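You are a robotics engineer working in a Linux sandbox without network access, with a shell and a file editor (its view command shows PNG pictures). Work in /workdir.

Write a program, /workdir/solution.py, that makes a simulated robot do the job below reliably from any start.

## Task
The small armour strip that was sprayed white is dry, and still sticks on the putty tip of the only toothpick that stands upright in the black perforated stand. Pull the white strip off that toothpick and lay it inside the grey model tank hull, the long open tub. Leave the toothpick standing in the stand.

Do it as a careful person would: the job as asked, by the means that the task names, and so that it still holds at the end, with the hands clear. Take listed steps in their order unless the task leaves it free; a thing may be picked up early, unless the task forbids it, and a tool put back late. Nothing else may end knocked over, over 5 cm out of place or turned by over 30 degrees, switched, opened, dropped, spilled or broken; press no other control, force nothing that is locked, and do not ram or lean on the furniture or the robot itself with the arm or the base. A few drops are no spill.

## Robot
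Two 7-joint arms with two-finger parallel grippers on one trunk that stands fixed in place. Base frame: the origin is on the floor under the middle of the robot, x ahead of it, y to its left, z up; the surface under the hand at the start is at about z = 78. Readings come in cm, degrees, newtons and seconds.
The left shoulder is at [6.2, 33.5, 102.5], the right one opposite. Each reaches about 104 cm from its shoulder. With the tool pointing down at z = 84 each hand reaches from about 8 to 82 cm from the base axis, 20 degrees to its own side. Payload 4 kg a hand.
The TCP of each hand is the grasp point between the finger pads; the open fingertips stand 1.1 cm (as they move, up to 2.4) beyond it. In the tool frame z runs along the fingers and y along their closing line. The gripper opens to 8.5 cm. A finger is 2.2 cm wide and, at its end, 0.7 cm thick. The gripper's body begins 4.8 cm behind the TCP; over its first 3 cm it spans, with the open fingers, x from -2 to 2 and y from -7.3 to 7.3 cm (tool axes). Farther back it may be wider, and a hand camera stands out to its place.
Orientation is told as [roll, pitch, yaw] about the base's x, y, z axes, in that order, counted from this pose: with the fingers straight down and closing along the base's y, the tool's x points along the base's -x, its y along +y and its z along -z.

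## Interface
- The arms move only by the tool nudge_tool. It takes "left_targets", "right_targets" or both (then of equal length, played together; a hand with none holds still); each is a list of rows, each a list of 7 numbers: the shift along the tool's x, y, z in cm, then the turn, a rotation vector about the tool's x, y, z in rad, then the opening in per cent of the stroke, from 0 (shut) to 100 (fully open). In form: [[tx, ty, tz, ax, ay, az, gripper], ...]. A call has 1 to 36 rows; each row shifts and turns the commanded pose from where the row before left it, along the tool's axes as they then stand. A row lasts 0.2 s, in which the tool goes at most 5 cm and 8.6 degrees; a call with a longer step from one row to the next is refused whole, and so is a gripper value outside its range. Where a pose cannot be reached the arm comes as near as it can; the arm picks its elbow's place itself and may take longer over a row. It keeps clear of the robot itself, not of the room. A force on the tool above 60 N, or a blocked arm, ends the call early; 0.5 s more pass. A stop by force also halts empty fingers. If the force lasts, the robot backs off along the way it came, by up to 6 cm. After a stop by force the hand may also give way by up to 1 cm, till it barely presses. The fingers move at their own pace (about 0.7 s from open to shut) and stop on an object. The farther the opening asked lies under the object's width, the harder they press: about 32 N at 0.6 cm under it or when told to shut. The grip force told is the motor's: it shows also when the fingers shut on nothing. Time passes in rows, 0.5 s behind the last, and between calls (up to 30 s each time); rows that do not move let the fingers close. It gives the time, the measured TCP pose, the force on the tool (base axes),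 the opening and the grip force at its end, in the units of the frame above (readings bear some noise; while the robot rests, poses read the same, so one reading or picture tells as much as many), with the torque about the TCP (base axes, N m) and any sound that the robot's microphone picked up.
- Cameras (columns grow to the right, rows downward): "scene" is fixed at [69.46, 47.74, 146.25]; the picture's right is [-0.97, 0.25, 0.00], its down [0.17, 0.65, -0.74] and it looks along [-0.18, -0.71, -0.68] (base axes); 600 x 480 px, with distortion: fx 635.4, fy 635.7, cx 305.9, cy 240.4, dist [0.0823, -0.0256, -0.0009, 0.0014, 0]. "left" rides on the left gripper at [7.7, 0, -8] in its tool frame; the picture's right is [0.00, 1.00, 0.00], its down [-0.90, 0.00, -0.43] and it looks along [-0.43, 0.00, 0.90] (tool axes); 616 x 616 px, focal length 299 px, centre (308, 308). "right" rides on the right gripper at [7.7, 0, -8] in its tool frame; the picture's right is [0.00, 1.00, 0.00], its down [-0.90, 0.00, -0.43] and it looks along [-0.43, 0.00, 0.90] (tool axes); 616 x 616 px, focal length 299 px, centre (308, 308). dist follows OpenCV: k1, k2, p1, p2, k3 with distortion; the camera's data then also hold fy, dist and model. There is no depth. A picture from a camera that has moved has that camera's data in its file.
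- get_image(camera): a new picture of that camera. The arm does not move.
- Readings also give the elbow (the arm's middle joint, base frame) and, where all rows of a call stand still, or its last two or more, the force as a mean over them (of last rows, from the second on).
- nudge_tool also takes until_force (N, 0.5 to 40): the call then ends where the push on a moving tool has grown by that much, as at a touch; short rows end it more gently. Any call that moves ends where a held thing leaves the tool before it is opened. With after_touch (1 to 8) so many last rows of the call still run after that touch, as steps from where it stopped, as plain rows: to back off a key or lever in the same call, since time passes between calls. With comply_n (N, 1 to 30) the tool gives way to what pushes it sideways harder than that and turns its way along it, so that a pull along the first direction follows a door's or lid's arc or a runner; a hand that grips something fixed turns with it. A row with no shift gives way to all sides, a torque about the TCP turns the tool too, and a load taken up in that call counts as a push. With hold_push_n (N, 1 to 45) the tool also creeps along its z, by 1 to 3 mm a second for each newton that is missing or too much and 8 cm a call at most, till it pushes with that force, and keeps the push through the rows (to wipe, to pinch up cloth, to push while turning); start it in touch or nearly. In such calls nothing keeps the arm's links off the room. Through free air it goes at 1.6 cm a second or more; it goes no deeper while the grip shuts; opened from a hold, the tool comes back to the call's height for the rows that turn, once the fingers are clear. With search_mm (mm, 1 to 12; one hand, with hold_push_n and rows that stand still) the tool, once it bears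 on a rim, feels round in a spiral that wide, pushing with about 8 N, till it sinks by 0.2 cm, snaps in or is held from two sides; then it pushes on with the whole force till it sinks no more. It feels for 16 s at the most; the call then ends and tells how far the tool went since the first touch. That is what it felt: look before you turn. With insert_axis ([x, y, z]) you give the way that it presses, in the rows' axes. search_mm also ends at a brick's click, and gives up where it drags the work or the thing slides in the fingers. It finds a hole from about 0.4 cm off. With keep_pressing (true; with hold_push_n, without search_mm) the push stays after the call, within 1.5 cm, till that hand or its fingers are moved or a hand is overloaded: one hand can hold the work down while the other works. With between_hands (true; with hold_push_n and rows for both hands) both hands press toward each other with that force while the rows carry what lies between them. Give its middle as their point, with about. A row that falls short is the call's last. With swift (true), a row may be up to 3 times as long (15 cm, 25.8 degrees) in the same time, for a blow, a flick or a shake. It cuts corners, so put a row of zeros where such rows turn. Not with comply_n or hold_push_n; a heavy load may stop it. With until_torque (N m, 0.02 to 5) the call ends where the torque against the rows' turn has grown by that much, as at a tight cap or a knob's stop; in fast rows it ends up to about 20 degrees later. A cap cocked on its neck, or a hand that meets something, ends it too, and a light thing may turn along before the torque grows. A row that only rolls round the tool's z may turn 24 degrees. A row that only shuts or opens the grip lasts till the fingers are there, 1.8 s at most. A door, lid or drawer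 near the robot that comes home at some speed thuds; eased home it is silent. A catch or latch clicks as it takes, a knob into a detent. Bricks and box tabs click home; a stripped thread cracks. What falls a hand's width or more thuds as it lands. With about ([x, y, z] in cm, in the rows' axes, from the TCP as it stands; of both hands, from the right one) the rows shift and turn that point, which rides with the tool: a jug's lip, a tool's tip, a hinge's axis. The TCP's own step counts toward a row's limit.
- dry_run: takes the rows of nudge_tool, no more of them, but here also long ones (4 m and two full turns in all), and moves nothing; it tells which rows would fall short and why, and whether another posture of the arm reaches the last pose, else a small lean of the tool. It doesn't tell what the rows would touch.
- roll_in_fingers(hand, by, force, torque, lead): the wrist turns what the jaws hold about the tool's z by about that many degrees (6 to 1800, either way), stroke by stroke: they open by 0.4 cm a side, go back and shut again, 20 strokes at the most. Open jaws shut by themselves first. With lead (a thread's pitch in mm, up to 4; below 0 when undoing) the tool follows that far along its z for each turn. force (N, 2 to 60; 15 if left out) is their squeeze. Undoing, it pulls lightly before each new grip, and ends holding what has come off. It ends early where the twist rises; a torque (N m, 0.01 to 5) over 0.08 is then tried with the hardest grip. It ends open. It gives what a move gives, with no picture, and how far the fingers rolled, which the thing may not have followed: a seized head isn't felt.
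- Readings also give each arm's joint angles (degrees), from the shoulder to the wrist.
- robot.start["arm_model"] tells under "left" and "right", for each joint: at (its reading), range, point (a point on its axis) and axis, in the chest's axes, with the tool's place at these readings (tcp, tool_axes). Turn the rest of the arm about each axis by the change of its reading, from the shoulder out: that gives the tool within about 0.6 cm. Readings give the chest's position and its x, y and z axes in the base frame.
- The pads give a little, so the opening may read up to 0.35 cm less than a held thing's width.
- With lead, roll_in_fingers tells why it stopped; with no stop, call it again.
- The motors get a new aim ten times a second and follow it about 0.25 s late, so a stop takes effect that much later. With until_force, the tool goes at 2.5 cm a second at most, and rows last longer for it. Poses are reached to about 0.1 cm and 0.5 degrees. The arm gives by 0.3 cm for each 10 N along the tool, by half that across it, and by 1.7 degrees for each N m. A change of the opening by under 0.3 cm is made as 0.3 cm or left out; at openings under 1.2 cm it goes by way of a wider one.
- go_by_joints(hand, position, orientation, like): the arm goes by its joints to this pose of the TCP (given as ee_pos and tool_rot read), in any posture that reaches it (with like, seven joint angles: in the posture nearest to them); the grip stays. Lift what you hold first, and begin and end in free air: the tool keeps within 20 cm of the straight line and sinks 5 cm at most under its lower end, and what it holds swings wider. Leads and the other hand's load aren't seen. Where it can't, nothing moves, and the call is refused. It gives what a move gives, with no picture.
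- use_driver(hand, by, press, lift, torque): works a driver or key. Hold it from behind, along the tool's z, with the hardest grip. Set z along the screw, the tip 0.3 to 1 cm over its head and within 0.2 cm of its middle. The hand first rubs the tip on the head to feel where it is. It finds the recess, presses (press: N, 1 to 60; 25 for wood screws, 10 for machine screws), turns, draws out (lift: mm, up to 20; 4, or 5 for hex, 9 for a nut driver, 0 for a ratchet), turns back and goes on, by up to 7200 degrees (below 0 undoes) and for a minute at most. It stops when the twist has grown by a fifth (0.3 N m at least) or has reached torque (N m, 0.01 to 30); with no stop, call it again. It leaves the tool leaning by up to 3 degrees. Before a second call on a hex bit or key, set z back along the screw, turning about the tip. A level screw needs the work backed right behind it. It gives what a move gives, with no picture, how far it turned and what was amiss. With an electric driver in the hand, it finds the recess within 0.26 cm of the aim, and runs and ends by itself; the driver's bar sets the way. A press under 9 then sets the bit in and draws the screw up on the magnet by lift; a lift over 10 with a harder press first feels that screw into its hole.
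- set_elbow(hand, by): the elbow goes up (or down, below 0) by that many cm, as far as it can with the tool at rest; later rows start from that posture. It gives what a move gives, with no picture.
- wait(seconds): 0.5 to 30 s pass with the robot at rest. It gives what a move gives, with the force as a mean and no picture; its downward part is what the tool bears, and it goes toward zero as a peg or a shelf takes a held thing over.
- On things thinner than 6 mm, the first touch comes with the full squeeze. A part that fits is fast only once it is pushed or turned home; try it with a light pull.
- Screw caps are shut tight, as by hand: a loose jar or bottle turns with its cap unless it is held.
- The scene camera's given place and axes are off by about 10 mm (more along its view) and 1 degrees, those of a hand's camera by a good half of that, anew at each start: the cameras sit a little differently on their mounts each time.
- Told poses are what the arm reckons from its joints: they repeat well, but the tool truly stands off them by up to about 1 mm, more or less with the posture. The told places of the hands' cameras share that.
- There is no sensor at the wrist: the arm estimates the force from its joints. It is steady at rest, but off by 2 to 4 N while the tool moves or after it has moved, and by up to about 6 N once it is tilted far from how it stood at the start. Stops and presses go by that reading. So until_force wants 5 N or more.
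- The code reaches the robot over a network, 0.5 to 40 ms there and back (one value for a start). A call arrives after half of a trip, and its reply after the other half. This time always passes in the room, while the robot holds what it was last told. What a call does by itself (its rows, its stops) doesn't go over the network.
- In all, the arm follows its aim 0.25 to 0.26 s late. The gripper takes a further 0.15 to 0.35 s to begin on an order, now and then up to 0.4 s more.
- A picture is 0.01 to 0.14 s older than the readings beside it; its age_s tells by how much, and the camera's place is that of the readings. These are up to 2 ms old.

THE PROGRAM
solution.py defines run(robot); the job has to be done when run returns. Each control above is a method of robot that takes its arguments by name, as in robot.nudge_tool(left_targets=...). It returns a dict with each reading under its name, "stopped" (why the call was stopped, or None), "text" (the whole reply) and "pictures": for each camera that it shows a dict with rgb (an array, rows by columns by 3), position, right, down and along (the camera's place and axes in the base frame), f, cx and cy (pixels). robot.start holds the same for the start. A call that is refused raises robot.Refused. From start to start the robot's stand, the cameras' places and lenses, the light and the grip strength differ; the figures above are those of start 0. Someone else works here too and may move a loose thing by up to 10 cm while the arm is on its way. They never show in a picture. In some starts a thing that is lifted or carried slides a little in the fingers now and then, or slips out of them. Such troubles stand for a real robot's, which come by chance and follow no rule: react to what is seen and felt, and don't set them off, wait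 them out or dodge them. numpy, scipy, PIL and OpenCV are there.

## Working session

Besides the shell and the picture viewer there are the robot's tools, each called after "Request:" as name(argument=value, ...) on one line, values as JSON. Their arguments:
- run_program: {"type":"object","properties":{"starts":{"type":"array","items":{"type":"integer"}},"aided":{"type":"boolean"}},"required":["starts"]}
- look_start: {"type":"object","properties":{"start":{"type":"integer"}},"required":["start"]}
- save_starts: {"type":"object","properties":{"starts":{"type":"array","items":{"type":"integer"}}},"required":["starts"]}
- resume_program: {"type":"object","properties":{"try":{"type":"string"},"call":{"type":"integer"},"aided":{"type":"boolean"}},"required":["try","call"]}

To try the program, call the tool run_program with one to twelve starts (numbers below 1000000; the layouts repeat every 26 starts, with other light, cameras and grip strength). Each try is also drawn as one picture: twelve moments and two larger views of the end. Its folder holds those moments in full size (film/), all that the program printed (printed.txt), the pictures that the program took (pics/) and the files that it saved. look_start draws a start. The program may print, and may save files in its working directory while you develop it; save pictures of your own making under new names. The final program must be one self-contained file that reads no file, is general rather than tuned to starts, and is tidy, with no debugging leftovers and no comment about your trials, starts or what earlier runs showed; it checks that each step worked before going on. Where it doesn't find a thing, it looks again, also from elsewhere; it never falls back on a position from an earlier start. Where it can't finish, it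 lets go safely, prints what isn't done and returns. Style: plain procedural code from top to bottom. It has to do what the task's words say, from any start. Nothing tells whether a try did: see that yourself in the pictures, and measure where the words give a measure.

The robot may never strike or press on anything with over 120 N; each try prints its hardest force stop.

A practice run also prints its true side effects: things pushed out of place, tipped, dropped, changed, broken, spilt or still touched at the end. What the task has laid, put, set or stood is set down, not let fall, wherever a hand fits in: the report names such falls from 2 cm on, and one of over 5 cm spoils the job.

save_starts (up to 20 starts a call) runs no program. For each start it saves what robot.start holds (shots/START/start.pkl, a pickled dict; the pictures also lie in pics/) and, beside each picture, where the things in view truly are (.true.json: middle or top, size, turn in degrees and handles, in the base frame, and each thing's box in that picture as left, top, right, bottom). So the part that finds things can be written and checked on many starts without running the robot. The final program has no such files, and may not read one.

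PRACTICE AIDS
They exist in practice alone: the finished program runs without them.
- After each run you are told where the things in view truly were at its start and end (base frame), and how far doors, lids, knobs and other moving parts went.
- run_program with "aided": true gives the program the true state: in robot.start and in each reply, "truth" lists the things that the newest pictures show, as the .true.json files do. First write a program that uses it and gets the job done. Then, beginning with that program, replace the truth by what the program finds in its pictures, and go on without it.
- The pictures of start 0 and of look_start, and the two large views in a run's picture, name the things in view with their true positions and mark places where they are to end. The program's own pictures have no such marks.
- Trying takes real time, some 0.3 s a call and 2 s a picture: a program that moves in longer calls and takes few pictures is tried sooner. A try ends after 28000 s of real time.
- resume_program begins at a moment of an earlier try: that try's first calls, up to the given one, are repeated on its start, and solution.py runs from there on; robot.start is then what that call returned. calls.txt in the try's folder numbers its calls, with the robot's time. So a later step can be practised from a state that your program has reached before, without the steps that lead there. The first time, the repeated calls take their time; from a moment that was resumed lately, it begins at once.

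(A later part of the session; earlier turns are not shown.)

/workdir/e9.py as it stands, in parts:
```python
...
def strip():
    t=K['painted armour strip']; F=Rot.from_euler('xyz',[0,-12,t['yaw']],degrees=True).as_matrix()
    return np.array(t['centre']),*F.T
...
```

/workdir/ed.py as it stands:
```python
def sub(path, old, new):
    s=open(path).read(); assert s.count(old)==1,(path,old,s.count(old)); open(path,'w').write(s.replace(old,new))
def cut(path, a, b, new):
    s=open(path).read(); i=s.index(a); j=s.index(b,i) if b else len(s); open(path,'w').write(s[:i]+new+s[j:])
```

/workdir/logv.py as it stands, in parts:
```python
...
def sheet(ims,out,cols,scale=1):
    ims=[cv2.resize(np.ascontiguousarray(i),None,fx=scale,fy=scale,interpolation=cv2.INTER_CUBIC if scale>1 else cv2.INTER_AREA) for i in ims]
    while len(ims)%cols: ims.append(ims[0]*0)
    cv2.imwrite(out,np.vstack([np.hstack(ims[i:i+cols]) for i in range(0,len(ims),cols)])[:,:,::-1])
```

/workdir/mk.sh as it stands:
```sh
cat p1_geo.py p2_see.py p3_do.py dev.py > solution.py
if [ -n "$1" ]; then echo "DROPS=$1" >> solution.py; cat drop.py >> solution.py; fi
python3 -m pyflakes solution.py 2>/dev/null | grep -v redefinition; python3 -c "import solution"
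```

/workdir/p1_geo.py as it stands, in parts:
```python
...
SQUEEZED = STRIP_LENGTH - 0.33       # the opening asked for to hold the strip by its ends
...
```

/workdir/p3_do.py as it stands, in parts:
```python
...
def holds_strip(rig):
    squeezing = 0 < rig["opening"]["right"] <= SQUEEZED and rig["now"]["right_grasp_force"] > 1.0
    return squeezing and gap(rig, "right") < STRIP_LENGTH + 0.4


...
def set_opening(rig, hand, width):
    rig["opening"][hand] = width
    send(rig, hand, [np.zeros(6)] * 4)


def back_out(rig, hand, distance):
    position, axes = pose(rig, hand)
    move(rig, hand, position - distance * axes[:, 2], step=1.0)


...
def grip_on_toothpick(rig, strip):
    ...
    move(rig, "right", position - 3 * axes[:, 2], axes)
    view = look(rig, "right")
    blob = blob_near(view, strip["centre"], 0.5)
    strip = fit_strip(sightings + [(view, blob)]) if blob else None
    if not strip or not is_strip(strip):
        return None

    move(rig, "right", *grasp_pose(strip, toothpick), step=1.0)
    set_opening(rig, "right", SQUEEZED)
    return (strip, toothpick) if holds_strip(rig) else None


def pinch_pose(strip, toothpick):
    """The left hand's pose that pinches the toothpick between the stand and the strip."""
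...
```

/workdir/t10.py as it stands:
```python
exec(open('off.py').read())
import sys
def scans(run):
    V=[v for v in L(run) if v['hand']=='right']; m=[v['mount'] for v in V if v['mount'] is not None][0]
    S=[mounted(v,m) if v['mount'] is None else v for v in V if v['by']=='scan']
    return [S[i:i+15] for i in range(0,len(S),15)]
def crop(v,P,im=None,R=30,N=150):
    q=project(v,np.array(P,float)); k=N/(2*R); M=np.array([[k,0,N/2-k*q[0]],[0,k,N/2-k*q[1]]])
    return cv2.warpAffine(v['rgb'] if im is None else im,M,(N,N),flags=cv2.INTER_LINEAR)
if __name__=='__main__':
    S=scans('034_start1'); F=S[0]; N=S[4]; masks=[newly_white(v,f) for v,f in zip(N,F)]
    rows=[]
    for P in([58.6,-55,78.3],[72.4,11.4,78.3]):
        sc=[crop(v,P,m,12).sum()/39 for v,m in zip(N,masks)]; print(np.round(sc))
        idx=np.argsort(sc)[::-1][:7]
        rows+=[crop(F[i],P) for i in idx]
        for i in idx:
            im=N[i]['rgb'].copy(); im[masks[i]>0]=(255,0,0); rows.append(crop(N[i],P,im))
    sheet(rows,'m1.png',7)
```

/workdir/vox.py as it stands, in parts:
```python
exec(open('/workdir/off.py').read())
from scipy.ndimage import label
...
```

```bash
cd /workdir; cat > /tmp/e.py <<'EOF'
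import sys; sys.path.insert(0,'/workdir')
from ed import *
sub('p3_do.py','''def back_out(rig, hand, distance):''','''def squeeze_strip(rig):
    """Close the right hand on the strip's ends, firmly but not with all its force; whether it holds the strip."""
    set_opening(rig, "right", SQUEEZED)
    if rig["now"]["right_grasp_force"] < 12:
        set_opening(rig, "right", SQUEEZED - 0.35)
    return holds_strip(rig)


def back_out(rig, hand, distance):''')
sub('p3_do.py','''    set_opening(rig, "right", SQUEEZED)
    return (strip, toothpick) if holds_strip(rig) else None''','''    return (strip, toothpick) if squeeze_strip(rig) else None''')
sub('p3_do.py','''        set_opening(rig, "right", SQUEEZED)
        if rig["now"]["right_grasp_force"] < 12:  # the very tips of the pads give more
            set_opening(rig, "right", SQUEEZED - 0.35)
        if holds_strip(rig):
''','''        if squeeze_strip(rig):
''')
EOF
python3 /tmp/e.py; bash mk.sh
```

```text
(no output)
```

Request:
run_program(starts=[18,19,20,21,22,23,24,25,26,27,28,29])

```text
start 18: the program ran to its end; ended at 120 s after 84 calls; force stops 0; side effects: none; picture: runs/045_start18/film.png
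truly, at the start (base frame, cm): toothpick with putty middle [74.5, -16.9, 81.3], turned -10.0 degrees; airbrush needle stop middle [54.5, -5.5, 93.9], turned to 0.0 degrees (shut 0.0, open 270.0); braided air hose middle [57.3, -28.0, 79.9]; airbrush trigger middle [60.5, 0.3, 92.0], turned to -0.0 degrees (shut 0.0, open 22.0); airbrush middle [59.1, -0.5, 90.8], turned -134.0 degrees; airbrush cup lid middle [63.0, -17.5, 78.5], turned -90.0 degrees; painted armour strip middle [73.4, -16.6, 84.3], turned -10.0 degrees; spray-out pot middle [73.0, -28.0, 82.3], turned -90.0 degrees; airbrush holder middle [57.7, -3.6, 85.2], turned -90.0 degrees; perforated parts stand middle [72.0, -14.4, 79.2], turned -90.0 degrees; model stowage box middle [56.0, 25.0, 79.0], turned -80.0 degrees; pressure knob middle [64.5, -58.0, 91.6], turned to 150.0 degrees (shut 0.0, open 300.0); plastic test spoon middle [73.3, -39.9, 78.4], turned 2.0 degrees; cleaner bottle cap middle [85.0, -28.5, 88.9], turned -82.0 degrees; long side armour plate middle [55.3, 31.9, 78.2], turned -84.0 degrees; plastic test spoon middle [73.3, -44.9, 78.4], turned -2.0 degrees
truly, at the end (base frame, cm): toothpick with putty middle [74.5, -16.9, 81.3], turned -12.0 degrees; painted armour strip middle [67.6, 15.5, 78.5], turned -89.0 degrees; model tank hull middle [68.0, 17.4, 79.6], turned -90.0 degrees; airbrush trigger middle [60.5, 0.3, 92.0], turned to -0.0 degrees (shut 0.0, open 22.0); airbrush middle [59.1, -0.5, 90.8], turned -134.0 degrees; toothpick with putty middle [64.9, 6.1, 78.3], turned 59.0 degrees; small bent armour plate middle [67.4, 4.1, 78.5], turned 59.0 degrees; paint jar cap middle [72.0, 29.5, 82.6], turned -98.0 degrees; mixing cup middle [64.0, 28.5, 80.0], turned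 -90.0 degrees; model stowage box middle [56.0, 25.0, 79.0], turned -80.0 degrees; paint jar middle [72.0, 29.5, 80.5], turned -98.0 degrees; airbrush needle stop middle [54.5, -5.5, 93.9], turned to 0.0 degrees (shut 0.0, open 270.0); mixing cup middle [63.0, 34.5, 80.0], turned -90.0 degrees; paint jar cap middle [73.2, 35.3, 82.6], turned -86.0 degrees; long side armour plate middle [55.3, 31.9, 78.2], turned -84.0 degrees; airbrush holder middle [57.7, -3.6, 85.2], turned -90.0 degrees
truly, parts that move: airbrush needle stop turns from 0 (shut) to 270 (open) degrees: 0 at the start, 0 to 0 on the way, 0 at the end; airbrush trigger turns from 0 (shut) to 22 (open) degrees: -0 at the start, -0 to -0 on the way, -0 at the end; pressure knob turns from 0 (shut) to 300 (open) degrees: 150 at the start, 150 to 150 on the way, 150 at the end; shaker cup slides from 0 (shut) to 4 (open) mm: -0 at the start, -0 to -0 on the way, -0 at the end; compressor switch turns from -12 (shut) to 12 (open) degrees: 12 at the start, 12 to 12 on the way, 12 at the end; turntable platter turns from 0 (shut) to 360 (open) degrees: 0 at the start, 0 to 0 on the way, 0 at the end; extractor switch turns from -12 (shut) to 12 (open) degrees: -12 at the start, -12 to -12 on the way, -12 at the end
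r 2.75 16.3; l 0.2 36.4; route [76  5 85] [68 16 85]; YYThe strip lies in the hull.

start 19: the program ran to its end; ended at 119 s after 84 calls; force stops 0; side effects: none; picture: runs/045_start19/film.png
truly, at the start (base frame, cm): toothpick with putty middle [69.5, -16.9, 81.3], turned -10.0 degrees; airbrush needle stop middle [49.5, -5.5, 93.9], turned to 0.0 degrees (shut 0.0, open 270.0); airbrush trigger middle [55.5, 0.4, 92.0], turned to -0.0 degrees (shut 0.0, open 22.0); airbrush middle [54.1, -0.5, 90.8], turned -134.0 degrees; model stowage box middle [51.0, 25.0, 79.0], turned -80.0 degrees; mixing cup middle [59.0, 28.5, 80.0], turned -90.0 degrees; long side armour plate middle [50.3, 31.9, 78.2], turned -84.0 degrees; braided air hose middle [52.3, -28.0, 79.9]; paint jar cap middle [67.0, 29.5, 82.6], turned -98.0 degrees; model tank hull middle [63.0, 17.4, 79.6], turned -90.0 degrees; mixing cup middle [58.0, 34.5, 80.0], turned -90.0 degrees; paint jar middle [67.0, 29.5, 80.5], turned -98.0 degrees; paint jar cap middle [68.2, 35.3, 82.6], turned -86.0 degrees; short side armour plate middle [51.3, 39.7, 78.2], turned -98.0 degrees; toothpick with putty middle [59.9, 6.1, 78.3], turned 59.0 degrees; airbrush cup lid middle [58.0, -17.5, 78.5], turned -90.0 degrees
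truly, at the end (base frame, cm): toothpick with putty middle [69.4, -16.9, 81.3], turned -10.0 degrees; painted armour strip middle [62.9, 15.7, 78.5], turned -87.0 degrees; model tank hull middle [63.0, 17.4, 79.6], turned -90.0 degrees; airbrush trigger middle [55.5, 0.4, 92.0], turned to -0.0 degrees (shut 0.0, open 22.0); airbrush middle [54.1, -0.5, 90.8], turned -134.0 degrees; toothpick with putty middle [59.9, 6.1, 78.3], turned 59.0 degrees; paint jar cap middle [67.0, 29.5, 82.6], turned -98.0 degrees; small bent armour plate middle [62.4, 4.1, 78.5], turned 59.0 degrees; mixing cup middle [59.0, 28.5, 80.0], turned -90.0 degrees; paint jar middle [67.0, 29.5, 80.5], turned -98.0 degrees; model stowage box middle [51.0, 25.0, 79.0], turned -80.0 degrees; paint jar cap middle [68.2, 35.3, 82.6], turned -86.0 degrees; mixing cup middle [58.0, 34.5, 80.0], turned -90.0 degrees; airbrush needle stop middle [49.5, -5.5, 93.9], turned to 0.0 degrees (shut 0.0, open 270.0); paint jar middle [68.2, 35.3, 80.5], turned -86.0 degrees; long side armour plate middle [50.3, 31.9, 78.2], turned -84.0 degrees
truly, parts that move: airbrush needle stop turns from 0 (shut) to 270 (open) degrees: 0 at the start, 0 to 0 on the way, 0 at the end; airbrush trigger turns from 0 (shut) to 22 (open) degrees: -0 at the start, -0 to -0 on the way, -0 at the end; pressure knob turns from 0 (shut) to 300 (open) degrees: 150 at the start, 150 to 150 on the way, 150 at the end; compressor switch turns from -12 (shut) to 12 (open) degrees: 12 at the start, 12 to 12 on the way, 12 at the end; shaker cup slides from 0 (shut) to 4 (open) mm: -0 at the start, -0 to -0 on the way, -0 at the end; turntable platter turns from 0 (shut) to 360 (open) degrees: 0 at the start, 0 to 0 on the way, 0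 at the end; extractor switch turns from -12 (shut) to 12 (open) degrees: -12 at the start, -12 to -12 on the way, -12 at the end
r 2.76 16.8; l 0.2 23.2; route [71  5 85] [63 16 85]; YYThe strip lies in the hull.

start 20: the program ran to its end; ended at 120 s after 84 calls; force stops 0; side effects: none; picture: runs/045_start20/film.png
truly, at the start (base frame, cm): toothpick with putty middle [74.5, -16.9, 81.3], turned -10.0 degrees; airbrush trigger middle [60.5, 0.3, 92.0], turned to -0.0 degrees (shut 0.0, open 22.0); airbrush middle [59.1, -0.5, 90.8], turned -134.0 degrees; airbrush needle stop middle [54.5, -5.5, 93.9], turned to 0.0 degrees (shut 0.0, open 270.0); model stowage box middle [56.0, 25.0, 79.0], turned -80.0 degrees; braided air hose middle [57.3, -28.0, 79.9]; model tank hull middle [68.0, 17.4, 79.6], turned -90.0 degrees; toothpick with putty middle [64.9, 6.1, 78.3], turned 59.0 degrees; mixing cup middle [64.0, 28.5, 80.0], turned -90.0 degrees; long side armour plate middle [55.3, 31.9, 78.2], turned -84.0 degrees; small bent armour plate middle [67.4, 4.1, 78.5], turned 59.0 degrees; airbrush holder middle [57.7, -3.6, 85.2], turned -90.0 degrees; paint jar cap middle [72.0, 29.5, 82.6], turned -98.0 degrees; mixing cup middle [63.0, 34.5, 80.0], turned -90.0 degrees; airbrush cup lid middle [63.0, -17.5, 78.5], turned -90.0 degrees; paint jar middle [72.0, 29.5, 80.5], turned -98.0 degrees
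truly, at the end (base frame, cm): toothpick with putty middle [74.5, -16.8, 81.3], turned -14.0 degrees; painted armour strip middle [68.0, 15.3, 78.5], turned -88.0 degrees; model tank hull middle [68.1, 17.4, 79.6], turned -90.0 degrees; airbrush trigger middle [60.5, 0.3, 92.0], turned to -0.0 degrees (shut 0.0, open 22.0); airbrush middle [59.1, -0.5, 90.8], turned -134.0 degrees; toothpick with putty middle [64.9, 6.1, 78.3], turned 59.0 degrees; small bent armour plate middle [67.4, 4.1, 78.5], turned 59.0 degrees; paint jar cap middle [72.0, 29.5, 82.6], turned -98.0 degrees; mixing cup middle [64.0, 28.5, 80.0], turned -90.0 degrees; model stowage box middle [56.0, 25.0, 79.0], turned -80.0 degrees; paint jar middle [72.0, 29.5, 80.5], turned -98.0 degrees; airbrush needle stop middle [54.5, -5.5, 93.9], turned to 0.0 degrees (shut 0.0, open 270.0); mixing cup middle [63.0, 34.5, 80.0], turned -90.0 degrees; paint jar cap middle [73.2, 35.3, 82.6], turned -86.0 degrees; long side armour plate middle [55.3, 31.9, 78.2], turned -84.0 degrees; airbrush holder middle [57.7, -3.6, 85.2], turned -90.0 degrees
truly, parts that move: airbrush trigger turns from 0 (shut) to 22 (open) degrees: -0 at the start, -0 to -0 on the way, -0 at the end; airbrush needle stop turns from 0 (shut) to 270 (open) degrees: 0 at the start, 0 to 0 on the way, 0 at the end; pressure knob turns from 0 (shut) to 300 (open) degrees: 150 at the start, 150 to 150 on the way, 150 at the end; shaker cup slides from 0 (shut) to 4 (open) mm: -0 at the start, -0 to -0 on the way, -0 at the end; turntable platter turns from 0 (shut) to 360 (open) degrees: 0 at the start, 0 to 0 on the way, 0 at the end; extractor switch turns from -12 (shut) to 12 (open) degrees: -12 at the start, -12 to -12 on the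 way, -12 at the end
r 2.76 16.5; l 0.2 36.9; route [76  5 85] [67 16 85]; YYThe strip lies in the hull.

start 21: the program ran to its end; ended at 119 s after 84 calls; force stops 0; side effects: none; picture: runs/045_start21/film.png
truly, at the start (base frame, cm): toothpick with putty middle [69.5, -16.9, 81.3], turned -10.0 degrees; airbrush trigger middle [55.5, 0.4, 92.0], turned to -0.0 degrees (shut 0.0, open 22.0); airbrush middle [54.1, -0.5, 90.8], turned -134.0 degrees; airbrush needle stop middle [49.5, -5.5, 93.9], turned to 0.0 degrees (shut 0.0, open 270.0); model stowage box middle [51.0, 25.0, 79.0], turned -80.0 degrees; airbrush holder middle [52.7, -3.6, 85.2], turned -90.0 degrees; toothpick with putty middle [59.9, 6.1, 78.3], turned 59.0 degrees; small bent armour plate middle [62.4, 4.1, 78.5], turned 59.0 degrees; model tank hull middle [63.0, 17.4, 79.6], turned -90.0 degrees; mixing cup middle [59.0, 28.5, 80.0], turned -90.0 degrees; long side armour plate middle [50.3, 31.9, 78.2], turned -84.0 degrees; braided air hose middle [52.3, -28.0, 79.9]; paint jar cap middle [67.0, 29.5, 82.6], turned -98.0 degrees; mixing cup middle [58.0, 34.5, 80.0], turned -90.0 degrees; airbrush cup lid middle [58.0, -17.5, 78.5], turned -90.0 degrees; paint jar middle [67.0, 29.5, 80.5], turned -98.0 degrees
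truly, at the end (base frame, cm): toothpick with putty middle [69.5, -16.8, 81.3], turned -12.0 degrees; model tank hull middle [63.0, 17.4, 79.6], turned -90.0 degrees; painted armour strip middle [62.5, 16.0, 78.5], turned -83.0 degrees; airbrush trigger middle [55.5, 0.4, 92.0], turned to -0.0 degrees (shut 0.0, open 22.0); airbrush middle [54.1, -0.5, 90.8], turned -134.0 degrees; toothpick with putty middle [59.9, 6.1, 78.3], turned 59.0 degrees; paint jar cap middle [67.0, 29.5, 82.6], turned -98.0 degrees; mixing cup middle [59.0, 28.5, 80.0], turned -90.0 degrees; small bent armour plate middle [62.4, 4.1, 78.5], turned 59.0 degrees; paint jar middle [67.0, 29.5, 80.5], turned -98.0 degrees; model stowage box middle [51.0, 25.0, 79.0], turned -80.0 degrees; paint jar cap middle [68.2, 35.3, 82.6], turned -86.0 degrees; mixing cup middle [58.0, 34.5, 80.0], turned -90.0 degrees; paint jar middle [68.2, 35.3, 80.5], turned -86.0 degrees; long side armour plate middle [50.3, 31.9, 78.2], turned -84.0 degrees; airbrush holder middle [52.7, -3.6, 85.2], turned -90.0 degrees
truly, parts that move: airbrush trigger turns from 0 (shut) to 22 (open) degrees: -0 at the start, -0 to -0 on the way, -0 at the end; airbrush needle stop turns from 0 (shut) to 270 (open) degrees: 0 at the start, 0 to 0 on the way, 0 at the end; pressure knob turns from 0 (shut) to 300 (open) degrees: 150 at the start, 150 to 150 on the way, 150 at the end; compressor switch turns from -12 (shut) to 12 (open) degrees: 12 at the start, 12 to 12 on the way, 12 at the end; shaker cup slides from 0 (shut) to 4 (open) mm: -0 at the start, -0 to -0 on the way, -0 at the end; turntable platter turns from 0 (shut) to 360 (open) degrees: 0 at the start, 0 to 0 on the way, 0 at the end; extractor switch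 turns from -12 (shut) to 12 (open) degrees: -12 at the start, -12 to -12 on the way, -12 at the end
r 2.75 19.1; l 0.2 18.0; route [71  5 85] [63 16 85]; YYThe strip lies in the hull.

start 22: the program ran to its end; ended at 118 s after 84 calls; force stops 0; side effects: none; picture: runs/045_start22/film.png
truly, at the start (base frame, cm): toothpick with putty middle [74.5, -16.9, 81.3], turned -10.0 degrees; airbrush needle stop middle [54.5, -5.5, 93.9], turned to 0.0 degrees (shut 0.0, open 270.0); airbrush trigger middle [60.5, 0.3, 92.0], turned to -0.0 degrees (shut 0.0, open 22.0); airbrush middle [59.1, -0.5, 90.8], turned -134.0 degrees; braided air hose middle [57.3, -28.0, 79.9]; airbrush holder middle [57.7, -3.6, 85.2], turned -90.0 degrees; model stowage box middle [56.0, 25.0, 79.0], turned -80.0 degrees; airbrush cup lid middle [63.0, -17.5, 78.5], turned -90.0 degrees; toothpick with putty middle [64.9, 6.1, 78.3], turned 59.0 degrees; painted armour strip middle [73.4, -16.6, 84.3], turned -10.0 degrees; long side armour plate middle [55.3, 31.9, 78.2], turned -84.0 degrees; model tank hull middle [68.0, 17.4, 79.6], turned -90.0 degrees; small bent armour plate middle [67.4, 4.1, 78.5], turned 59.0 degrees; mixing cup middle [64.0, 28.5, 80.0], turned -90.0 degrees; perforated parts stand middle [72.0, -14.4, 79.2], turned -90.0 degrees; spray-out pot middle [73.0, -28.0, 82.3], turned -90.0 degrees
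truly, at the end (base frame, cm): toothpick with putty middle [74.4, -16.9, 81.3], turned -10.0 degrees; painted armour strip middle [67.9, 15.3, 78.5], turned -89.0 degrees; model tank hull middle [68.0, 17.4, 79.6], turned -90.0 degrees; airbrush trigger middle [60.5, 0.3, 92.0], turned to -0.0 degrees (shut 0.0, open 22.0); airbrush middle [59.1, -0.5, 90.8], turned -134.0 degrees; toothpick with putty middle [64.9, 6.1, 78.3], turned 59.0 degrees; small bent armour plate middle [67.4, 4.1, 78.5], turned 59.0 degrees; paint jar cap middle [72.0, 29.5, 82.6], turned -98.0 degrees; mixing cup middle [64.0, 28.5, 80.0], turned -90.0 degrees; model stowage box middle [56.0, 25.0, 79.0], turned -80.0 degrees; paint jar middle [72.0, 29.5, 80.5], turned -98.0 degrees; airbrush needle stop middle [54.5, -5.5, 93.9], turned to 0.0 degrees (shut 0.0, open 270.0); mixing cup middle [63.0, 34.5, 80.0], turned -90.0 degrees; paint jar cap middle [73.2, 35.3, 82.6], turned -86.0 degrees; long side armour plate middle [55.3, 31.9, 78.2], turned -84.0 degrees; airbrush holder middle [57.7, -3.6, 85.2], turned -90.0 degrees
truly, parts that move: airbrush needle stop turns from 0 (shut) to 270 (open) degrees: 0 at the start, 0 to 0 on the way, 0 at the end; airbrush trigger turns from 0 (shut) to 22 (open) degrees: -0 at the start, -0 to -0 on the way, -0 at the end; pressure knob turns from 0 (shut) to 300 (open) degrees: 150 at the start, 150 to 150 on the way, 150 at the end; shaker cup slides from 0 (shut) to 4 (open) mm: -0 at the start, -0 to -0 on the way, -0 at the end; turntable platter turns from 0 (shut) to 360 (open) degrees: 0 at the start, 0 to 0 on the way, 0 at the end; extractor switch turns from -12 (shut) to 12 (open) degrees: -12 at the start, -12 to -12 on the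 way, -12 at the end
r 2.75 18.6; l 0.2 18.7; route [82  8 85] [68 16 85]; YYThe strip lies in the hull.

start 23: the program ran to its end; ended at 131 s after 86 calls; force stops 0; side effects: none; picture: runs/045_start23/film.png
truly, at the start (base frame, cm): toothpick with putty middle [69.5, -16.9, 81.3], turned -10.0 degrees; airbrush needle stop middle [49.5, -5.5, 93.9], turned to 0.0 degrees (shut 0.0, open 270.0); airbrush trigger middle [55.5, 0.4, 92.0], turned to -0.0 degrees (shut 0.0, open 22.0); airbrush middle [54.1, -0.5, 90.8], turned -134.0 degrees; braided air hose middle [52.3, -28.0, 79.9]; airbrush cup lid middle [58.0, -17.5, 78.5], turned -90.0 degrees; painted armour strip middle [68.4, -16.6, 84.3], turned -10.0 degrees; spray-out pot middle [68.0, -28.0, 82.3], turned -90.0 degrees; airbrush holder middle [52.7, -3.6, 85.2], turned -90.0 degrees; perforated parts stand middle [67.0, -14.4, 79.2], turned -90.0 degrees; model stowage box middle [51.0, 25.0, 79.0], turned -80.0 degrees; cleaner bottle cap middle [80.0, -28.5, 88.9], turned -82.0 degrees; toothpick with putty middle [59.9, 6.1, 78.3], turned 59.0 degrees; plastic test spoon middle [68.3, -39.9, 78.4], turned 2.0 degrees; model tank hull middle [63.0, 17.4, 79.6], turned -90.0 degrees; mixing cup middle [59.0, 28.5, 80.0], turned -90.0 degrees
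truly, at the end (base frame, cm): toothpick with putty middle [69.5, -16.9, 81.3], turned -13.0 degrees; painted armour strip middle [62.6, 15.2, 78.5], turned -91.0 degrees; model tank hull middle [63.0, 17.4, 79.6], turned -90.0 degrees; airbrush trigger middle [55.5, 0.4, 92.0], turned to -0.0 degrees (shut 0.0, open 22.0); airbrush middle [54.1, -0.5, 90.8], turned -134.0 degrees; toothpick with putty middle [59.9, 6.1, 78.3], turned 59.0 degrees; small bent armour plate middle [62.4, 4.1, 78.5], turned 59.0 degrees; paint jar cap middle [67.0, 29.5, 82.6], turned -98.0 degrees; mixing cup middle [59.0, 28.5, 80.0], turned -90.0 degrees; paint jar middle [67.0, 29.5, 80.5], turned -98.0 degrees; model stowage box middle [51.0, 25.0, 79.0], turned -80.0 degrees; paint jar cap middle [68.2, 35.3, 82.6], turned -86.0 degrees; mixing cup middle [58.0, 34.5, 80.0], turned -90.0 degrees; paint jar middle [68.2, 35.3, 80.5], turned -86.0 degrees; long side armour plate middle [50.3, 31.9, 78.2], turned -84.0 degrees; airbrush holder middle [52.7, -3.6, 85.2], turned -90.0 degrees
truly, parts that move: airbrush needle stop turns from 0 (shut) to 270 (open) degrees: 0 at the start, 0 to 0 on the way, 0 at the end; airbrush trigger turns from 0 (shut) to 22 (open) degrees: -0 at the start, -0 to -0 on the way, -0 at the end; pressure knob turns from 0 (shut) to 300 (open) degrees: 150 at the start, 150 to 150 on the way, 150 at the end; compressor switch turns from -12 (shut) to 12 (open) degrees: 12 at the start, 12 to 12 on the way, 12 at the end; shaker cup slides from 0 (shut) to 4 (open) mm: -0 at the start, -0 to -0 on the way, -0 at the end; turntable platter turns from 0 (shut) to 360 (open) degrees: 0 at the start, 0 to 0 on the way, 0 at the end; extractor switch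 turns from -12 (shut) to 12 (open) degrees: -12 at the start, -12 to -12 on the way, -12 at the end
r 2.76 18.1; l 0.2 18.7; route [ 67 -17  95] [62 -7 95] [63 16 95] [63 16 85]; YYThe strip lies in the hull.

start 24: the program ran to its end; ended at 115 s after 84 calls; force stops 0; side effects: none; picture: runs/045_start24/film.png
truly, at the start (base frame, cm): toothpick with putty middle [74.5, -16.9, 81.3], turned -10.0 degrees; airbrush needle stop middle [54.5, -5.5, 93.9], turned to 0.0 degrees (shut 0.0, open 270.0); airbrush trigger middle [60.5, 0.3, 92.0], turned to -0.0 degrees (shut 0.0, open 22.0); airbrush middle [59.1, -0.5, 90.8], turned -134.0 degrees; braided air hose middle [57.3, -28.0, 79.9]; model stowage box middle [56.0, 25.0, 79.0], turned -80.0 degrees; long side armour plate middle [55.3, 31.9, 78.2], turned -84.0 degrees; mixing cup middle [64.0, 28.5, 80.0], turned -90.0 degrees; airbrush cup lid middle [63.0, -17.5, 78.5], turned -90.0 degrees; mixing cup middle [63.0, 34.5, 80.0], turned -90.0 degrees; model tank hull middle [68.0, 17.4, 79.6], turned -90.0 degrees; paint jar cap middle [72.0, 29.5, 82.6], turned -98.0 degrees; short side armour plate middle [56.3, 39.7, 78.2], turned -98.0 degrees; toothpick with putty middle [64.9, 6.1, 78.3], turned 59.0 degrees; painted armour strip middle [73.4, -16.6, 84.3], turned -10.0 degrees; spray-out pot middle [73.0, -28.0, 82.3], turned -90.0 degrees
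truly, at the end (base frame, cm): toothpick with putty middle [74.6, -16.9, 81.3], turned -11.0 degrees; painted armour strip middle [68.1, 15.3, 78.5], turned -86.0 degrees; model tank hull middle [68.1, 17.4, 79.6], turned -90.0 degrees; airbrush trigger middle [60.5, 0.3, 92.0], turned to -0.0 degrees (shut 0.0, open 22.0); airbrush middle [59.1, -0.5, 90.8], turned -134.0 degrees; toothpick with putty middle [64.9, 6.1, 78.3], turned 59.0 degrees; small bent armour plate middle [67.4, 4.1, 78.5], turned 59.0 degrees; paint jar cap middle [72.0, 29.5, 82.6], turned -98.0 degrees; mixing cup middle [64.0, 28.5, 80.0], turned -90.0 degrees; model stowage box middle [56.0, 25.0, 79.0], turned -80.0 degrees; paint jar middle [72.0, 29.5, 80.5], turned -98.0 degrees; airbrush needle stop middle [54.5, -5.5, 93.9], turned to 0.0 degrees (shut 0.0, open 270.0); mixing cup middle [63.0, 34.5, 80.0], turned -90.0 degrees; paint jar cap middle [73.2, 35.3, 82.6], turned -86.0 degrees; long side armour plate middle [55.3, 31.9, 78.2], turned -84.0 degrees; airbrush holder middle [57.7, -3.6, 85.2], turned -90.0 degrees
truly, parts that move: airbrush needle stop turns from 0 (shut) to 270 (open) degrees: 0 at the start, 0 to 0 on the way, 0 at the end; airbrush trigger turns from 0 (shut) to 22 (open) degrees: -0 at the start, -0 to -0 on the way, -0 at the end; pressure knob turns from 0 (shut) to 300 (open) degrees: 150 at the start, 150 to 150 on the way, 150 at the end; compressor switch turns from -12 (shut) to 12 (open) degrees: 12 at the start, 12 to 12 on the way, 12 at the end; shaker cup slides from 0 (shut) to 4 (open) mm: -0 at the start, -0 to -0 on the way, -0 at the end; turntable platter turns from 0 (shut) to 360 (open) degrees: 0 at the start, 0 to 0 on the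 way, 0 at the end; extractor switch turns from -12 (shut) to 12 (open) degrees: -12 at the start, -12 to -12 on the way, -12 at the end
r 2.76 18.9; l 0.19 22.5; route [76  5 85] [67 16 85]; YYThe strip lies in the hull.

start 25: the program ran to its end; ended at 171 s after 121 calls; force stops 0; side effects: none; picture: runs/045_start25/film.png
truly, at the start (base frame, cm): toothpick with putty middle [69.5, -16.9, 81.3], turned -10.0 degrees; airbrush needle stop middle [49.5, -5.5, 93.9], turned to 0.0 degrees (shut 0.0, open 270.0); airbrush trigger middle [55.5, 0.4, 92.0], turned to -0.0 degrees (shut 0.0, open 22.0); airbrush middle [54.1, -0.5, 90.8], turned -134.0 degrees; braided air hose middle [52.3, -28.0, 79.9]; model stowage box middle [51.0, 25.0, 79.0], turned -80.0 degrees; airbrush holder middle [52.7, -3.6, 85.2], turned -90.0 degrees; toothpick with putty middle [59.9, 6.1, 78.3], turned 59.0 degrees; small bent armour plate middle [62.4, 4.1, 78.5], turned 59.0 degrees; model tank hull middle [63.0, 17.4, 79.6], turned -90.0 degrees; airbrush cup lid middle [58.0, -17.5, 78.5], turned -90.0 degrees; mixing cup middle [59.0, 28.5, 80.0], turned -90.0 degrees; long side armour plate middle [50.3, 31.9, 78.2], turned -84.0 degrees; painted armour strip middle [68.4, -16.6, 84.3], turned -10.0 degrees; paint jar cap middle [67.0, 29.5, 82.6], turned -98.0 degrees; spray-out pot middle [68.0, -28.0, 82.3], turned -90.0 degrees
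truly, at the end (base frame, cm): toothpick with putty middle [69.5, -16.9, 81.3], turned -11.0 degrees; airbrush trigger middle [55.5, 0.4, 91.9], turned to -0.0 degrees (shut 0.0, open 22.0); airbrush middle [54.1, -0.5, 90.8], turned -134.0 degrees; model tank hull middle [63.0, 17.4, 79.6], turned -90.0 degrees; paint jar cap middle [67.0, 29.5, 82.6], turned -98.0 degrees; airbrush needle stop middle [49.5, -5.5, 93.9], turned to 0.0 degrees (shut 0.0, open 270.0); small bent armour plate middle [62.4, 4.1, 78.5], turned 59.0 degrees; toothpick with putty middle [59.9, 6.1, 78.3], turned 59.0 degrees; paint jar middle [67.0, 29.5, 80.5], turned -98.0 degrees; mixing cup middle [59.0, 28.5, 80.0], turned -90.0 degrees; paint jar cap middle [68.2, 35.3, 82.6], turned -86.0 degrees; toothpick middle [83.7, 17.6, 78.6], turned -4.0 degrees; toothpick middle [84.2, 17.5, 78.6], turned -4.0 degrees; toothpick middle [84.7, 17.5, 78.6], turned -4.0 degrees; toothpick middle [85.2, 17.5, 78.6], turned -4.0 degrees; toothpick tray middle [85.0, 17.5, 78.6], turned -94.0 degrees
truly, parts that move: airbrush needle stop turns from 0 (shut) to 270 (open) degrees: 0 at the start, 0 to 0 on the way, 0 at the end; airbrush trigger turns from 0 (shut) to 22 (open) degrees: -0 at the start, -0 to -0 on the way, -0 at the end; pressure knob turns from 0 (shut) to 300 (open) degrees: 150 at the start, 150 to 150 on the way, 150 at the end; compressor switch turns from -12 (shut) to 12 (open) degrees: 12 at the start, 12 to 12 on the way, 12 at the end; shaker cup slides from 0 (shut) to 4 (open) mm: -0 at the start, -0 to -0 on the way, -0 at the end; turntable platter turns from 0 (shut) to 360 (open) degrees: 0 at the start, 0 to 0 on the way, 0 at the end; extractor switch turns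 from -12 (shut) to 12 (open) degrees: -12 at the start, -12 to -12 on the way, -12 at the end
r 2.76 17.3; l 0.2 30.3; route [71  5 85] [63 16 85]; SLIP [71.  4. 85.]; H; H; H; H; 
t 153 [56.7 -2.7 78.2] 77 2.8; Not done: the strip isn't laid in the hull; it fell to [57. -3. 78.], where the hand can't get at it.

start 26: the program ran to its end; ended at 125 s after 85 calls; force stops 0; side effects: none; picture: runs/045_start26/film.png
truly, at the start (base frame, cm): toothpick with putty middle [74.5, -21.9, 81.3], turned -10.0 degrees; airbrush needle stop middle [54.5, -10.5, 93.9], turned to 0.0 degrees (shut 0.0, open 270.0); airbrush trigger middle [60.5, -4.7, 92.0], turned to -0.0 degrees (shut 0.0, open 22.0); airbrush middle [59.1, -5.5, 90.8], turned -134.0 degrees; model stowage box middle [56.0, 20.0, 79.0], turned -80.0 degrees; mixing cup middle [64.0, 23.5, 80.0], turned -90.0 degrees; long side armour plate middle [55.3, 26.9, 78.2], turned -84.0 degrees; model tank hull middle [68.0, 12.4, 79.6], turned -90.0 degrees; mixing cup middle [63.0, 29.5, 80.0], turned -90.0 degrees; braided air hose middle [57.3, -33.0, 79.9]; paint jar cap middle [72.0, 24.5, 82.6], turned -98.0 degrees; toothpick with putty middle [64.9, 1.1, 78.3], turned 59.0 degrees; paint jar middle [72.0, 24.5, 80.5], turned -98.0 degrees; short side armour plate middle [56.3, 34.7, 78.2], turned -98.0 degrees; small bent armour plate middle [67.4, -0.9, 78.5], turned 59.0 degrees; airbrush cup lid middle [63.0, -22.5, 78.5], turned -90.0 degrees
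truly, at the end (base frame, cm): toothpick with putty middle [74.5, -21.9, 81.3], turned -11.0 degrees; painted armour strip middle [67.9, 10.4, 78.5], turned -107.0 degrees; model tank hull middle [68.0, 12.4, 79.6], turned -90.0 degrees; airbrush trigger middle [60.5, -4.7, 92.0], turned to -0.0 degrees (shut 0.0, open 22.0); airbrush middle [59.1, -5.5, 90.8], turned -134.0 degrees; toothpick with putty middle [64.9, 1.1, 78.3], turned 59.0 degrees; small bent armour plate middle [67.4, -0.9, 78.5], turned 59.0 degrees; paint jar cap middle [72.0, 24.5, 82.6], turned -98.0 degrees; mixing cup middle [64.0, 23.5, 80.0], turned -90.0 degrees; paint jar middle [72.0, 24.5, 80.5], turned -98.0 degrees; model stowage box middle [56.0, 20.0, 79.0], turned -80.0 degrees; paint jar cap middle [73.2, 30.3, 82.6], turned -86.0 degrees; mixing cup middle [63.0, 29.5, 80.0], turned -90.0 degrees; airbrush needle stop middle [54.5, -10.5, 93.9], turned to 0.0 degrees (shut 0.0, open 270.0); paint jar middle [73.2, 30.3, 80.5], turned -86.0 degrees; long side armour plate middle [55.3, 26.9, 78.2], turned -84.0 degrees
truly, parts that move: airbrush needle stop turns from 0 (shut) to 270 (open) degrees: 0 at the start, 0 to 0 on the way, 0 at the end; airbrush trigger turns from 0 (shut) to 22 (open) degrees: -0 at the start, -0 to -0 on the way, -0 at the end; pressure knob turns from 0 (shut) to 300 (open) degrees: 150 at the start, 150 to 150 on the way, 150 at the end; shaker cup slides from 0 (shut) to 4 (open) mm: -0 at the start, -0 to -0 on the way, -0 at the end; turntable platter turns from 0 (shut) to 360 (open) degrees: 0 at the start, 0 to 0 on the way, 0 at the end; extractor switch turns from -12 (shut) to 12 (open) degrees: -12 at the start, -12 to -12 on the way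, -12 at the end
r 2.76 4.3; r 2.76 18.9; l 0.19 13.5; route [76  0 85] [68 11 85]; YYThe strip lies in the hull.

start 27: the program ran to its end; ended at 124 s after 85 calls; force stops 0; side effects: none; picture: runs/045_start27/film.png
truly, at the start (base frame, cm): toothpick with putty middle [74.5, -16.9, 81.3], turned -10.0 degrees; airbrush needle stop middle [54.5, -5.5, 93.9], turned to 0.0 degrees (shut 0.0, open 270.0); airbrush trigger middle [60.5, 0.4, 92.0], turned to -0.0 degrees (shut 0.0, open 22.0); airbrush middle [59.1, -0.5, 90.8], turned -134.0 degrees; model stowage box middle [56.0, 25.0, 79.0], turned -80.0 degrees; airbrush holder middle [57.7, -3.5, 85.2], turned -90.0 degrees; toothpick with putty middle [64.9, 6.1, 78.3], turned 59.0 degrees; small bent armour plate middle [67.4, 4.1, 78.5], turned 59.0 degrees; long side armour plate middle [55.3, 31.9, 78.2], turned -84.0 degrees; model tank hull middle [68.0, 17.4, 79.6], turned -90.0 degrees; braided air hose middle [57.3, -28.0, 79.9]; mixing cup middle [64.0, 28.5, 80.0], turned -90.0 degrees; airbrush cup lid middle [63.0, -17.5, 78.5], turned -90.0 degrees; mixing cup middle [63.0, 34.5, 80.0], turned -90.0 degrees; paint jar cap middle [72.0, 29.5, 82.6], turned -98.0 degrees; short side armour plate middle [56.3, 39.7, 78.2], turned -98.0 degrees
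truly, at the end (base frame, cm): toothpick with putty middle [74.5, -16.8, 81.3], turned -10.0 degrees; painted armour strip middle [67.9, 15.3, 78.5], turned -89.0 degrees; model tank hull middle [68.0, 17.4, 79.6], turned -90.0 degrees; airbrush trigger middle [60.5, 0.4, 92.0], turned to -0.0 degrees (shut 0.0, open 22.0); airbrush middle [59.1, -0.5, 90.8], turned -134.0 degrees; toothpick with putty middle [64.9, 6.1, 78.3], turned 59.0 degrees; small bent armour plate middle [67.4, 4.1, 78.5], turned 59.0 degrees; paint jar cap middle [72.0, 29.5, 82.6], turned -98.0 degrees; mixing cup middle [64.0, 28.5, 80.0], turned -90.0 degrees; model stowage box middle [56.0, 25.0, 79.0], turned -80.0 degrees; paint jar middle [72.0, 29.5, 80.5], turned -98.0 degrees; airbrush needle stop middle [54.5, -5.5, 93.9], turned to 0.0 degrees (shut 0.0, open 270.0); mixing cup middle [63.0, 34.5, 80.0], turned -90.0 degrees; paint jar cap middle [73.2, 35.3, 82.6], turned -86.0 degrees; long side armour plate middle [55.3, 31.9, 78.2], turned -84.0 degrees; airbrush holder middle [57.7, -3.5, 85.2], turned -90.0 degrees
truly, parts that move: airbrush needle stop turns from 0 (shut) to 270 (open) degrees: 0 at the start, 0 to 0 on the way, 0 at the end; airbrush trigger turns from 0 (shut) to 22 (open) degrees: -0 at the start, -0 to -0 on the way, -0 at the end; pressure knob turns from 0 (shut) to 300 (open) degrees: 150 at the start, 150 to 150 on the way, 150 at the end; compressor switch turns from -12 (shut) to 12 (open) degrees: 12 at the start, 12 to 12 on the way, 12 at the end; shaker cup slides from 0 (shut) to 4 (open) mm: -0 at the start, -0 to -0 on the way, -0 at the end; turntable platter turns from 0 (shut) to 360 (open) degrees: 0 at the start, 0 to 0 on the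 way, 0 at the end; extractor switch turns from -12 (shut) to 12 (open) degrees: -12 at the start, -12 to -12 on the way, -12 at the end
r 2.75 6.2; r 2.75 20.4; l 0.2 15.4; route [76  5 85] [67 16 85]; YYThe strip lies in the hull.

start 28: the program ran to its end; ended at 119 s after 84 calls; force stops 0; side effects: none; picture: runs/045_start28/film.png
truly, at the start (base frame, cm): toothpick with putty middle [69.5, -16.9, 81.3], turned -10.0 degrees; airbrush trigger middle [55.5, 0.4, 92.0], turned to -0.0 degrees (shut 0.0, open 22.0); airbrush middle [54.1, -0.5, 90.8], turned -134.0 degrees; airbrush needle stop middle [49.5, -5.5, 93.9], turned to 0.0 degrees (shut 0.0, open 270.0); model stowage box middle [51.0, 25.0, 79.0], turned -80.0 degrees; long side armour plate middle [50.3, 31.9, 78.2], turned -84.0 degrees; braided air hose middle [52.3, -28.0, 79.9]; mixing cup middle [59.0, 28.5, 80.0], turned -90.0 degrees; model tank hull middle [63.0, 17.4, 79.6], turned -90.0 degrees; mixing cup middle [58.0, 34.5, 80.0], turned -90.0 degrees; toothpick with putty middle [59.9, 6.1, 78.3], turned 59.0 degrees; paint jar cap middle [67.0, 29.5, 82.6], turned -98.0 degrees; airbrush holder middle [52.7, -3.6, 85.2], turned -90.0 degrees; small bent armour plate middle [62.4, 4.1, 78.5], turned 59.0 degrees; short side armour plate middle [51.3, 39.7, 78.2], turned -98.0 degrees; airbrush cup lid middle [58.0, -17.5, 78.5], turned -90.0 degrees
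truly, at the end (base frame, cm): toothpick with putty middle [69.5, -16.9, 81.3], turned -10.0 degrees; painted armour strip middle [63.0, 15.4, 78.5], turned -106.0 degrees; model tank hull middle [63.1, 17.5, 79.6], turned -90.0 degrees; airbrush trigger middle [55.5, 0.4, 92.0], turned to -0.0 degrees (shut 0.0, open 22.0); airbrush middle [54.1, -0.5, 90.8], turned -134.0 degrees; toothpick with putty middle [59.9, 6.1, 78.3], turned 59.0 degrees; small bent armour plate middle [62.4, 4.1, 78.5], turned 59.0 degrees; paint jar cap middle [67.0, 29.5, 82.6], turned -98.0 degrees; mixing cup middle [59.0, 28.5, 80.0], turned -90.0 degrees; paint jar middle [67.0, 29.5, 80.5], turned -98.0 degrees; model stowage box middle [51.0, 25.0, 79.0], turned -80.0 degrees; paint jar cap middle [68.2, 35.3, 82.6], turned -86.0 degrees; mixing cup middle [58.0, 34.5, 80.0], turned -90.0 degrees; airbrush needle stop middle [49.5, -5.5, 93.9], turned to 0.0 degrees (shut 0.0, open 270.0); paint jar middle [68.2, 35.3, 80.5], turned -86.0 degrees; long side armour plate middle [50.3, 31.9, 78.2], turned -84.0 degrees
truly, parts that move: airbrush trigger turns from 0 (shut) to 22 (open) degrees: -0 at the start, -0 to -0 on the way, -0 at the end; airbrush needle stop turns from 0 (shut) to 270 (open) degrees: 0 at the start, 0 to 0 on the way, 0 at the end; pressure knob turns from 0 (shut) to 300 (open) degrees: 150 at the start, 150 to 150 on the way, 150 at the end; compressor switch turns from -12 (shut) to 12 (open) degrees: 12 at the start, 12 to 12 on the way, 12 at the end; shaker cup slides from 0 (shut) to 4 (open) mm: -0 at the start, -0 to -0 on the way, -0 at the end; turntable platter turns from 0 (shut) to 360 (open) degrees: 0 at the start, 0 to 0 on the way,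 0 at the end; extractor switch turns from -12 (shut) to 12 (open) degrees: -12 at the start, -12 to -12 on the way, -12 at the end
r 2.76 17.2; l 0.2 31.3; route [71  8 85] [63 16 85]; YYThe strip lies in the hull.

start 29: the program ran to its end; ended at 122 s after 86 calls; force stops 0; side effects: none; picture: runs/045_start29/film.png
truly, at the start (base frame, cm): toothpick with putty middle [74.5, -21.9, 81.3], turned -10.0 degrees; airbrush needle stop middle [54.5, -10.5, 93.9], turned to 0.0 degrees (shut 0.0, open 270.0); airbrush trigger middle [60.5, -4.7, 92.0], turned to -0.0 degrees (shut 0.0, open 22.0); airbrush middle [59.1, -5.5, 90.8], turned -134.0 degrees; model stowage box middle [56.0, 20.0, 79.0], turned -80.0 degrees; braided air hose middle [57.3, -33.0, 79.9]; long side armour plate middle [55.3, 26.9, 78.2], turned -84.0 degrees; mixing cup middle [64.0, 23.5, 80.0], turned -90.0 degrees; mixing cup middle [63.0, 29.5, 80.0], turned -90.0 degrees; model tank hull middle [68.0, 12.4, 79.6], turned -90.0 degrees; airbrush cup lid middle [63.0, -22.5, 78.5], turned -90.0 degrees; toothpick with putty middle [64.9, 1.1, 78.3], turned 59.0 degrees; short side armour plate middle [56.3, 34.7, 78.2], turned -98.0 degrees; airbrush holder middle [57.7, -8.6, 85.2], turned -90.0 degrees; paint jar cap middle [72.0, 24.5, 82.6], turned -98.0 degrees; small bent armour plate middle [67.4, -0.9, 78.5], turned 59.0 degrees
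truly, at the end (base frame, cm): toothpick with putty middle [74.4, -21.9, 81.3], turned -11.0 degrees; model tank hull middle [68.0, 12.4, 79.6], turned -90.0 degrees; painted armour strip middle [68.4, 10.4, 78.5], turned -172.0 degrees; airbrush trigger middle [60.5, -4.7, 92.0], turned to -0.0 degrees (shut 0.0, open 22.0); airbrush middle [59.1, -5.5, 90.8], turned -134.0 degrees; toothpick with putty middle [64.9, 1.1, 78.3], turned 59.0 degrees; paint jar cap middle [72.0, 24.5, 82.6], turned -98.0 degrees; small bent armour plate middle [67.4, -0.9, 78.5], turned 59.0 degrees; mixing cup middle [64.0, 23.5, 80.0], turned -90.0 degrees; paint jar middle [72.0, 24.5, 80.5], turned -98.0 degrees; model stowage box middle [56.0, 20.0, 79.0], turned -80.0 degrees; paint jar cap middle [73.2, 30.3, 82.6], turned -86.0 degrees; mixing cup middle [63.0, 29.5, 80.0], turned -90.0 degrees; airbrush needle stop middle [54.5, -10.5, 93.9], turned to 0.0 degrees (shut 0.0, open 270.0); paint jar middle [73.2, 30.3, 80.5], turned -86.0 degrees; long side armour plate middle [55.3, 26.9, 78.2], turned -84.0 degrees
truly, parts that move: airbrush needle stop turns from 0 (shut) to 270 (open) degrees: 0 at the start, 0 to 0 on the way, 0 at the end; airbrush trigger turns from 0 (shut) to 22 (open) degrees: -0 at the start, -0 to -0 on the way, -0 at the end; pressure knob turns from 0 (shut) to 300 (open) degrees: 150 at the start, 150 to 150 on the way, 150 at the end; shaker cup slides from 0 (shut) to 4 (open) mm: -0 at the start, -0 to -0 on the way, -0 at the end; turntable platter turns from 0 (shut) to 360 (open) degrees: 0 at the start, 0 to 0 on the way, 0 at the end; extractor switch turns from -12 (shut) to 12 (open) degrees: -12 at the start, -12 to -12 on the way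, -12 at the end
r 2.76 18.2; l 0.2 26.9; route [76  0 85] [68 11 85]; SLIP [68. 10. 81.]; H [68.4 10.4]; H [68.5 10.4]; The strip lies in the hull. It slipped out of the fingers and fell in.
```

```bash
cd /workdir; cat > t24.py <<'EOF'
exec(open('t12.py').read().split("if __name__=='__main__':\n  ims")[0])
run='045_start25'; S=scans(run); P=np.array([56.7,-2.7,78.2])
N=S[1]; idx=np.argsort([np.linalg.norm(v['eye']-P) for v in N])[:8]
sheet([crop(N[i],P,R=110,N=300) for i in idx],'m1.png',4)
EOF
python3 t24.py; sed -n 1,30p t2.py
```

```text
exec(open('off.py').read())
def topview(v,around,R=20,z=TABLE+0.5,st=0.08):
    o=np.arange(-R,R,st); x,y=np.meshgrid(around[0]+o,around[1]+o)
    return cv2.remap(v['rgb'],project(v,np.stack([x,y,0*x+z],-1)).astype(np.float32),None,cv2.INTER_LINEAR)
def draw(im,pts,around,R=20,st=0.08):
    im=im.copy()
    for p in pts[np.argsort(pts[:,2])]:
        q=((p[:2]-around[:2]+R)/st).astype(int)
        c=cv2.applyColorMap(np.array([[int(np.clip((p[2]-76)/24,0,1)*255)]],np.uint8),cv2.COLORMAP_HOT)[0,0][::-1]
        cv2.circle(im,tuple(map(int,q)),2,tuple(map(int,c)),-1)
    return im[::-1]
if __name__=='__main__':
  ims=[]
  for run,off in(('027_start9',(0,0)),('027_start11',(-5,5))):
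    V=[v for v in L(run) if v['by']=='run']
    for around in([72,-20],[70,-5],[55,-12]):
        around=np.array(around,float)+off
        c=np.clip(around-[0,4],[40,-35],[62,8])
        near=sorted(V,key=lambda v:abs(v['tool'][0][:2]-c).max())[:9]
        t=time.time(); pts=tall_things(near,around)
        st=find_tub(STAND,near,np.array([74.5,-21.9])+off,8); hu=find_tub(HULL,near,np.array([68,12.])+off,13)
        print(len(pts),round(time.time()-t,1),[(k['centre'],k['axis'],round(k['score'],2)) if k else None for k in(st,hu)])
        pts=np.vstack([pts]+[wall_points(k) for k in(st,hu) if k])
        ims.append(draw(np.median([topview(v,around) for v in near],0).astype(np.uint8),pts,around))
  sheet(ims,'m1.png',3,0.9)
```

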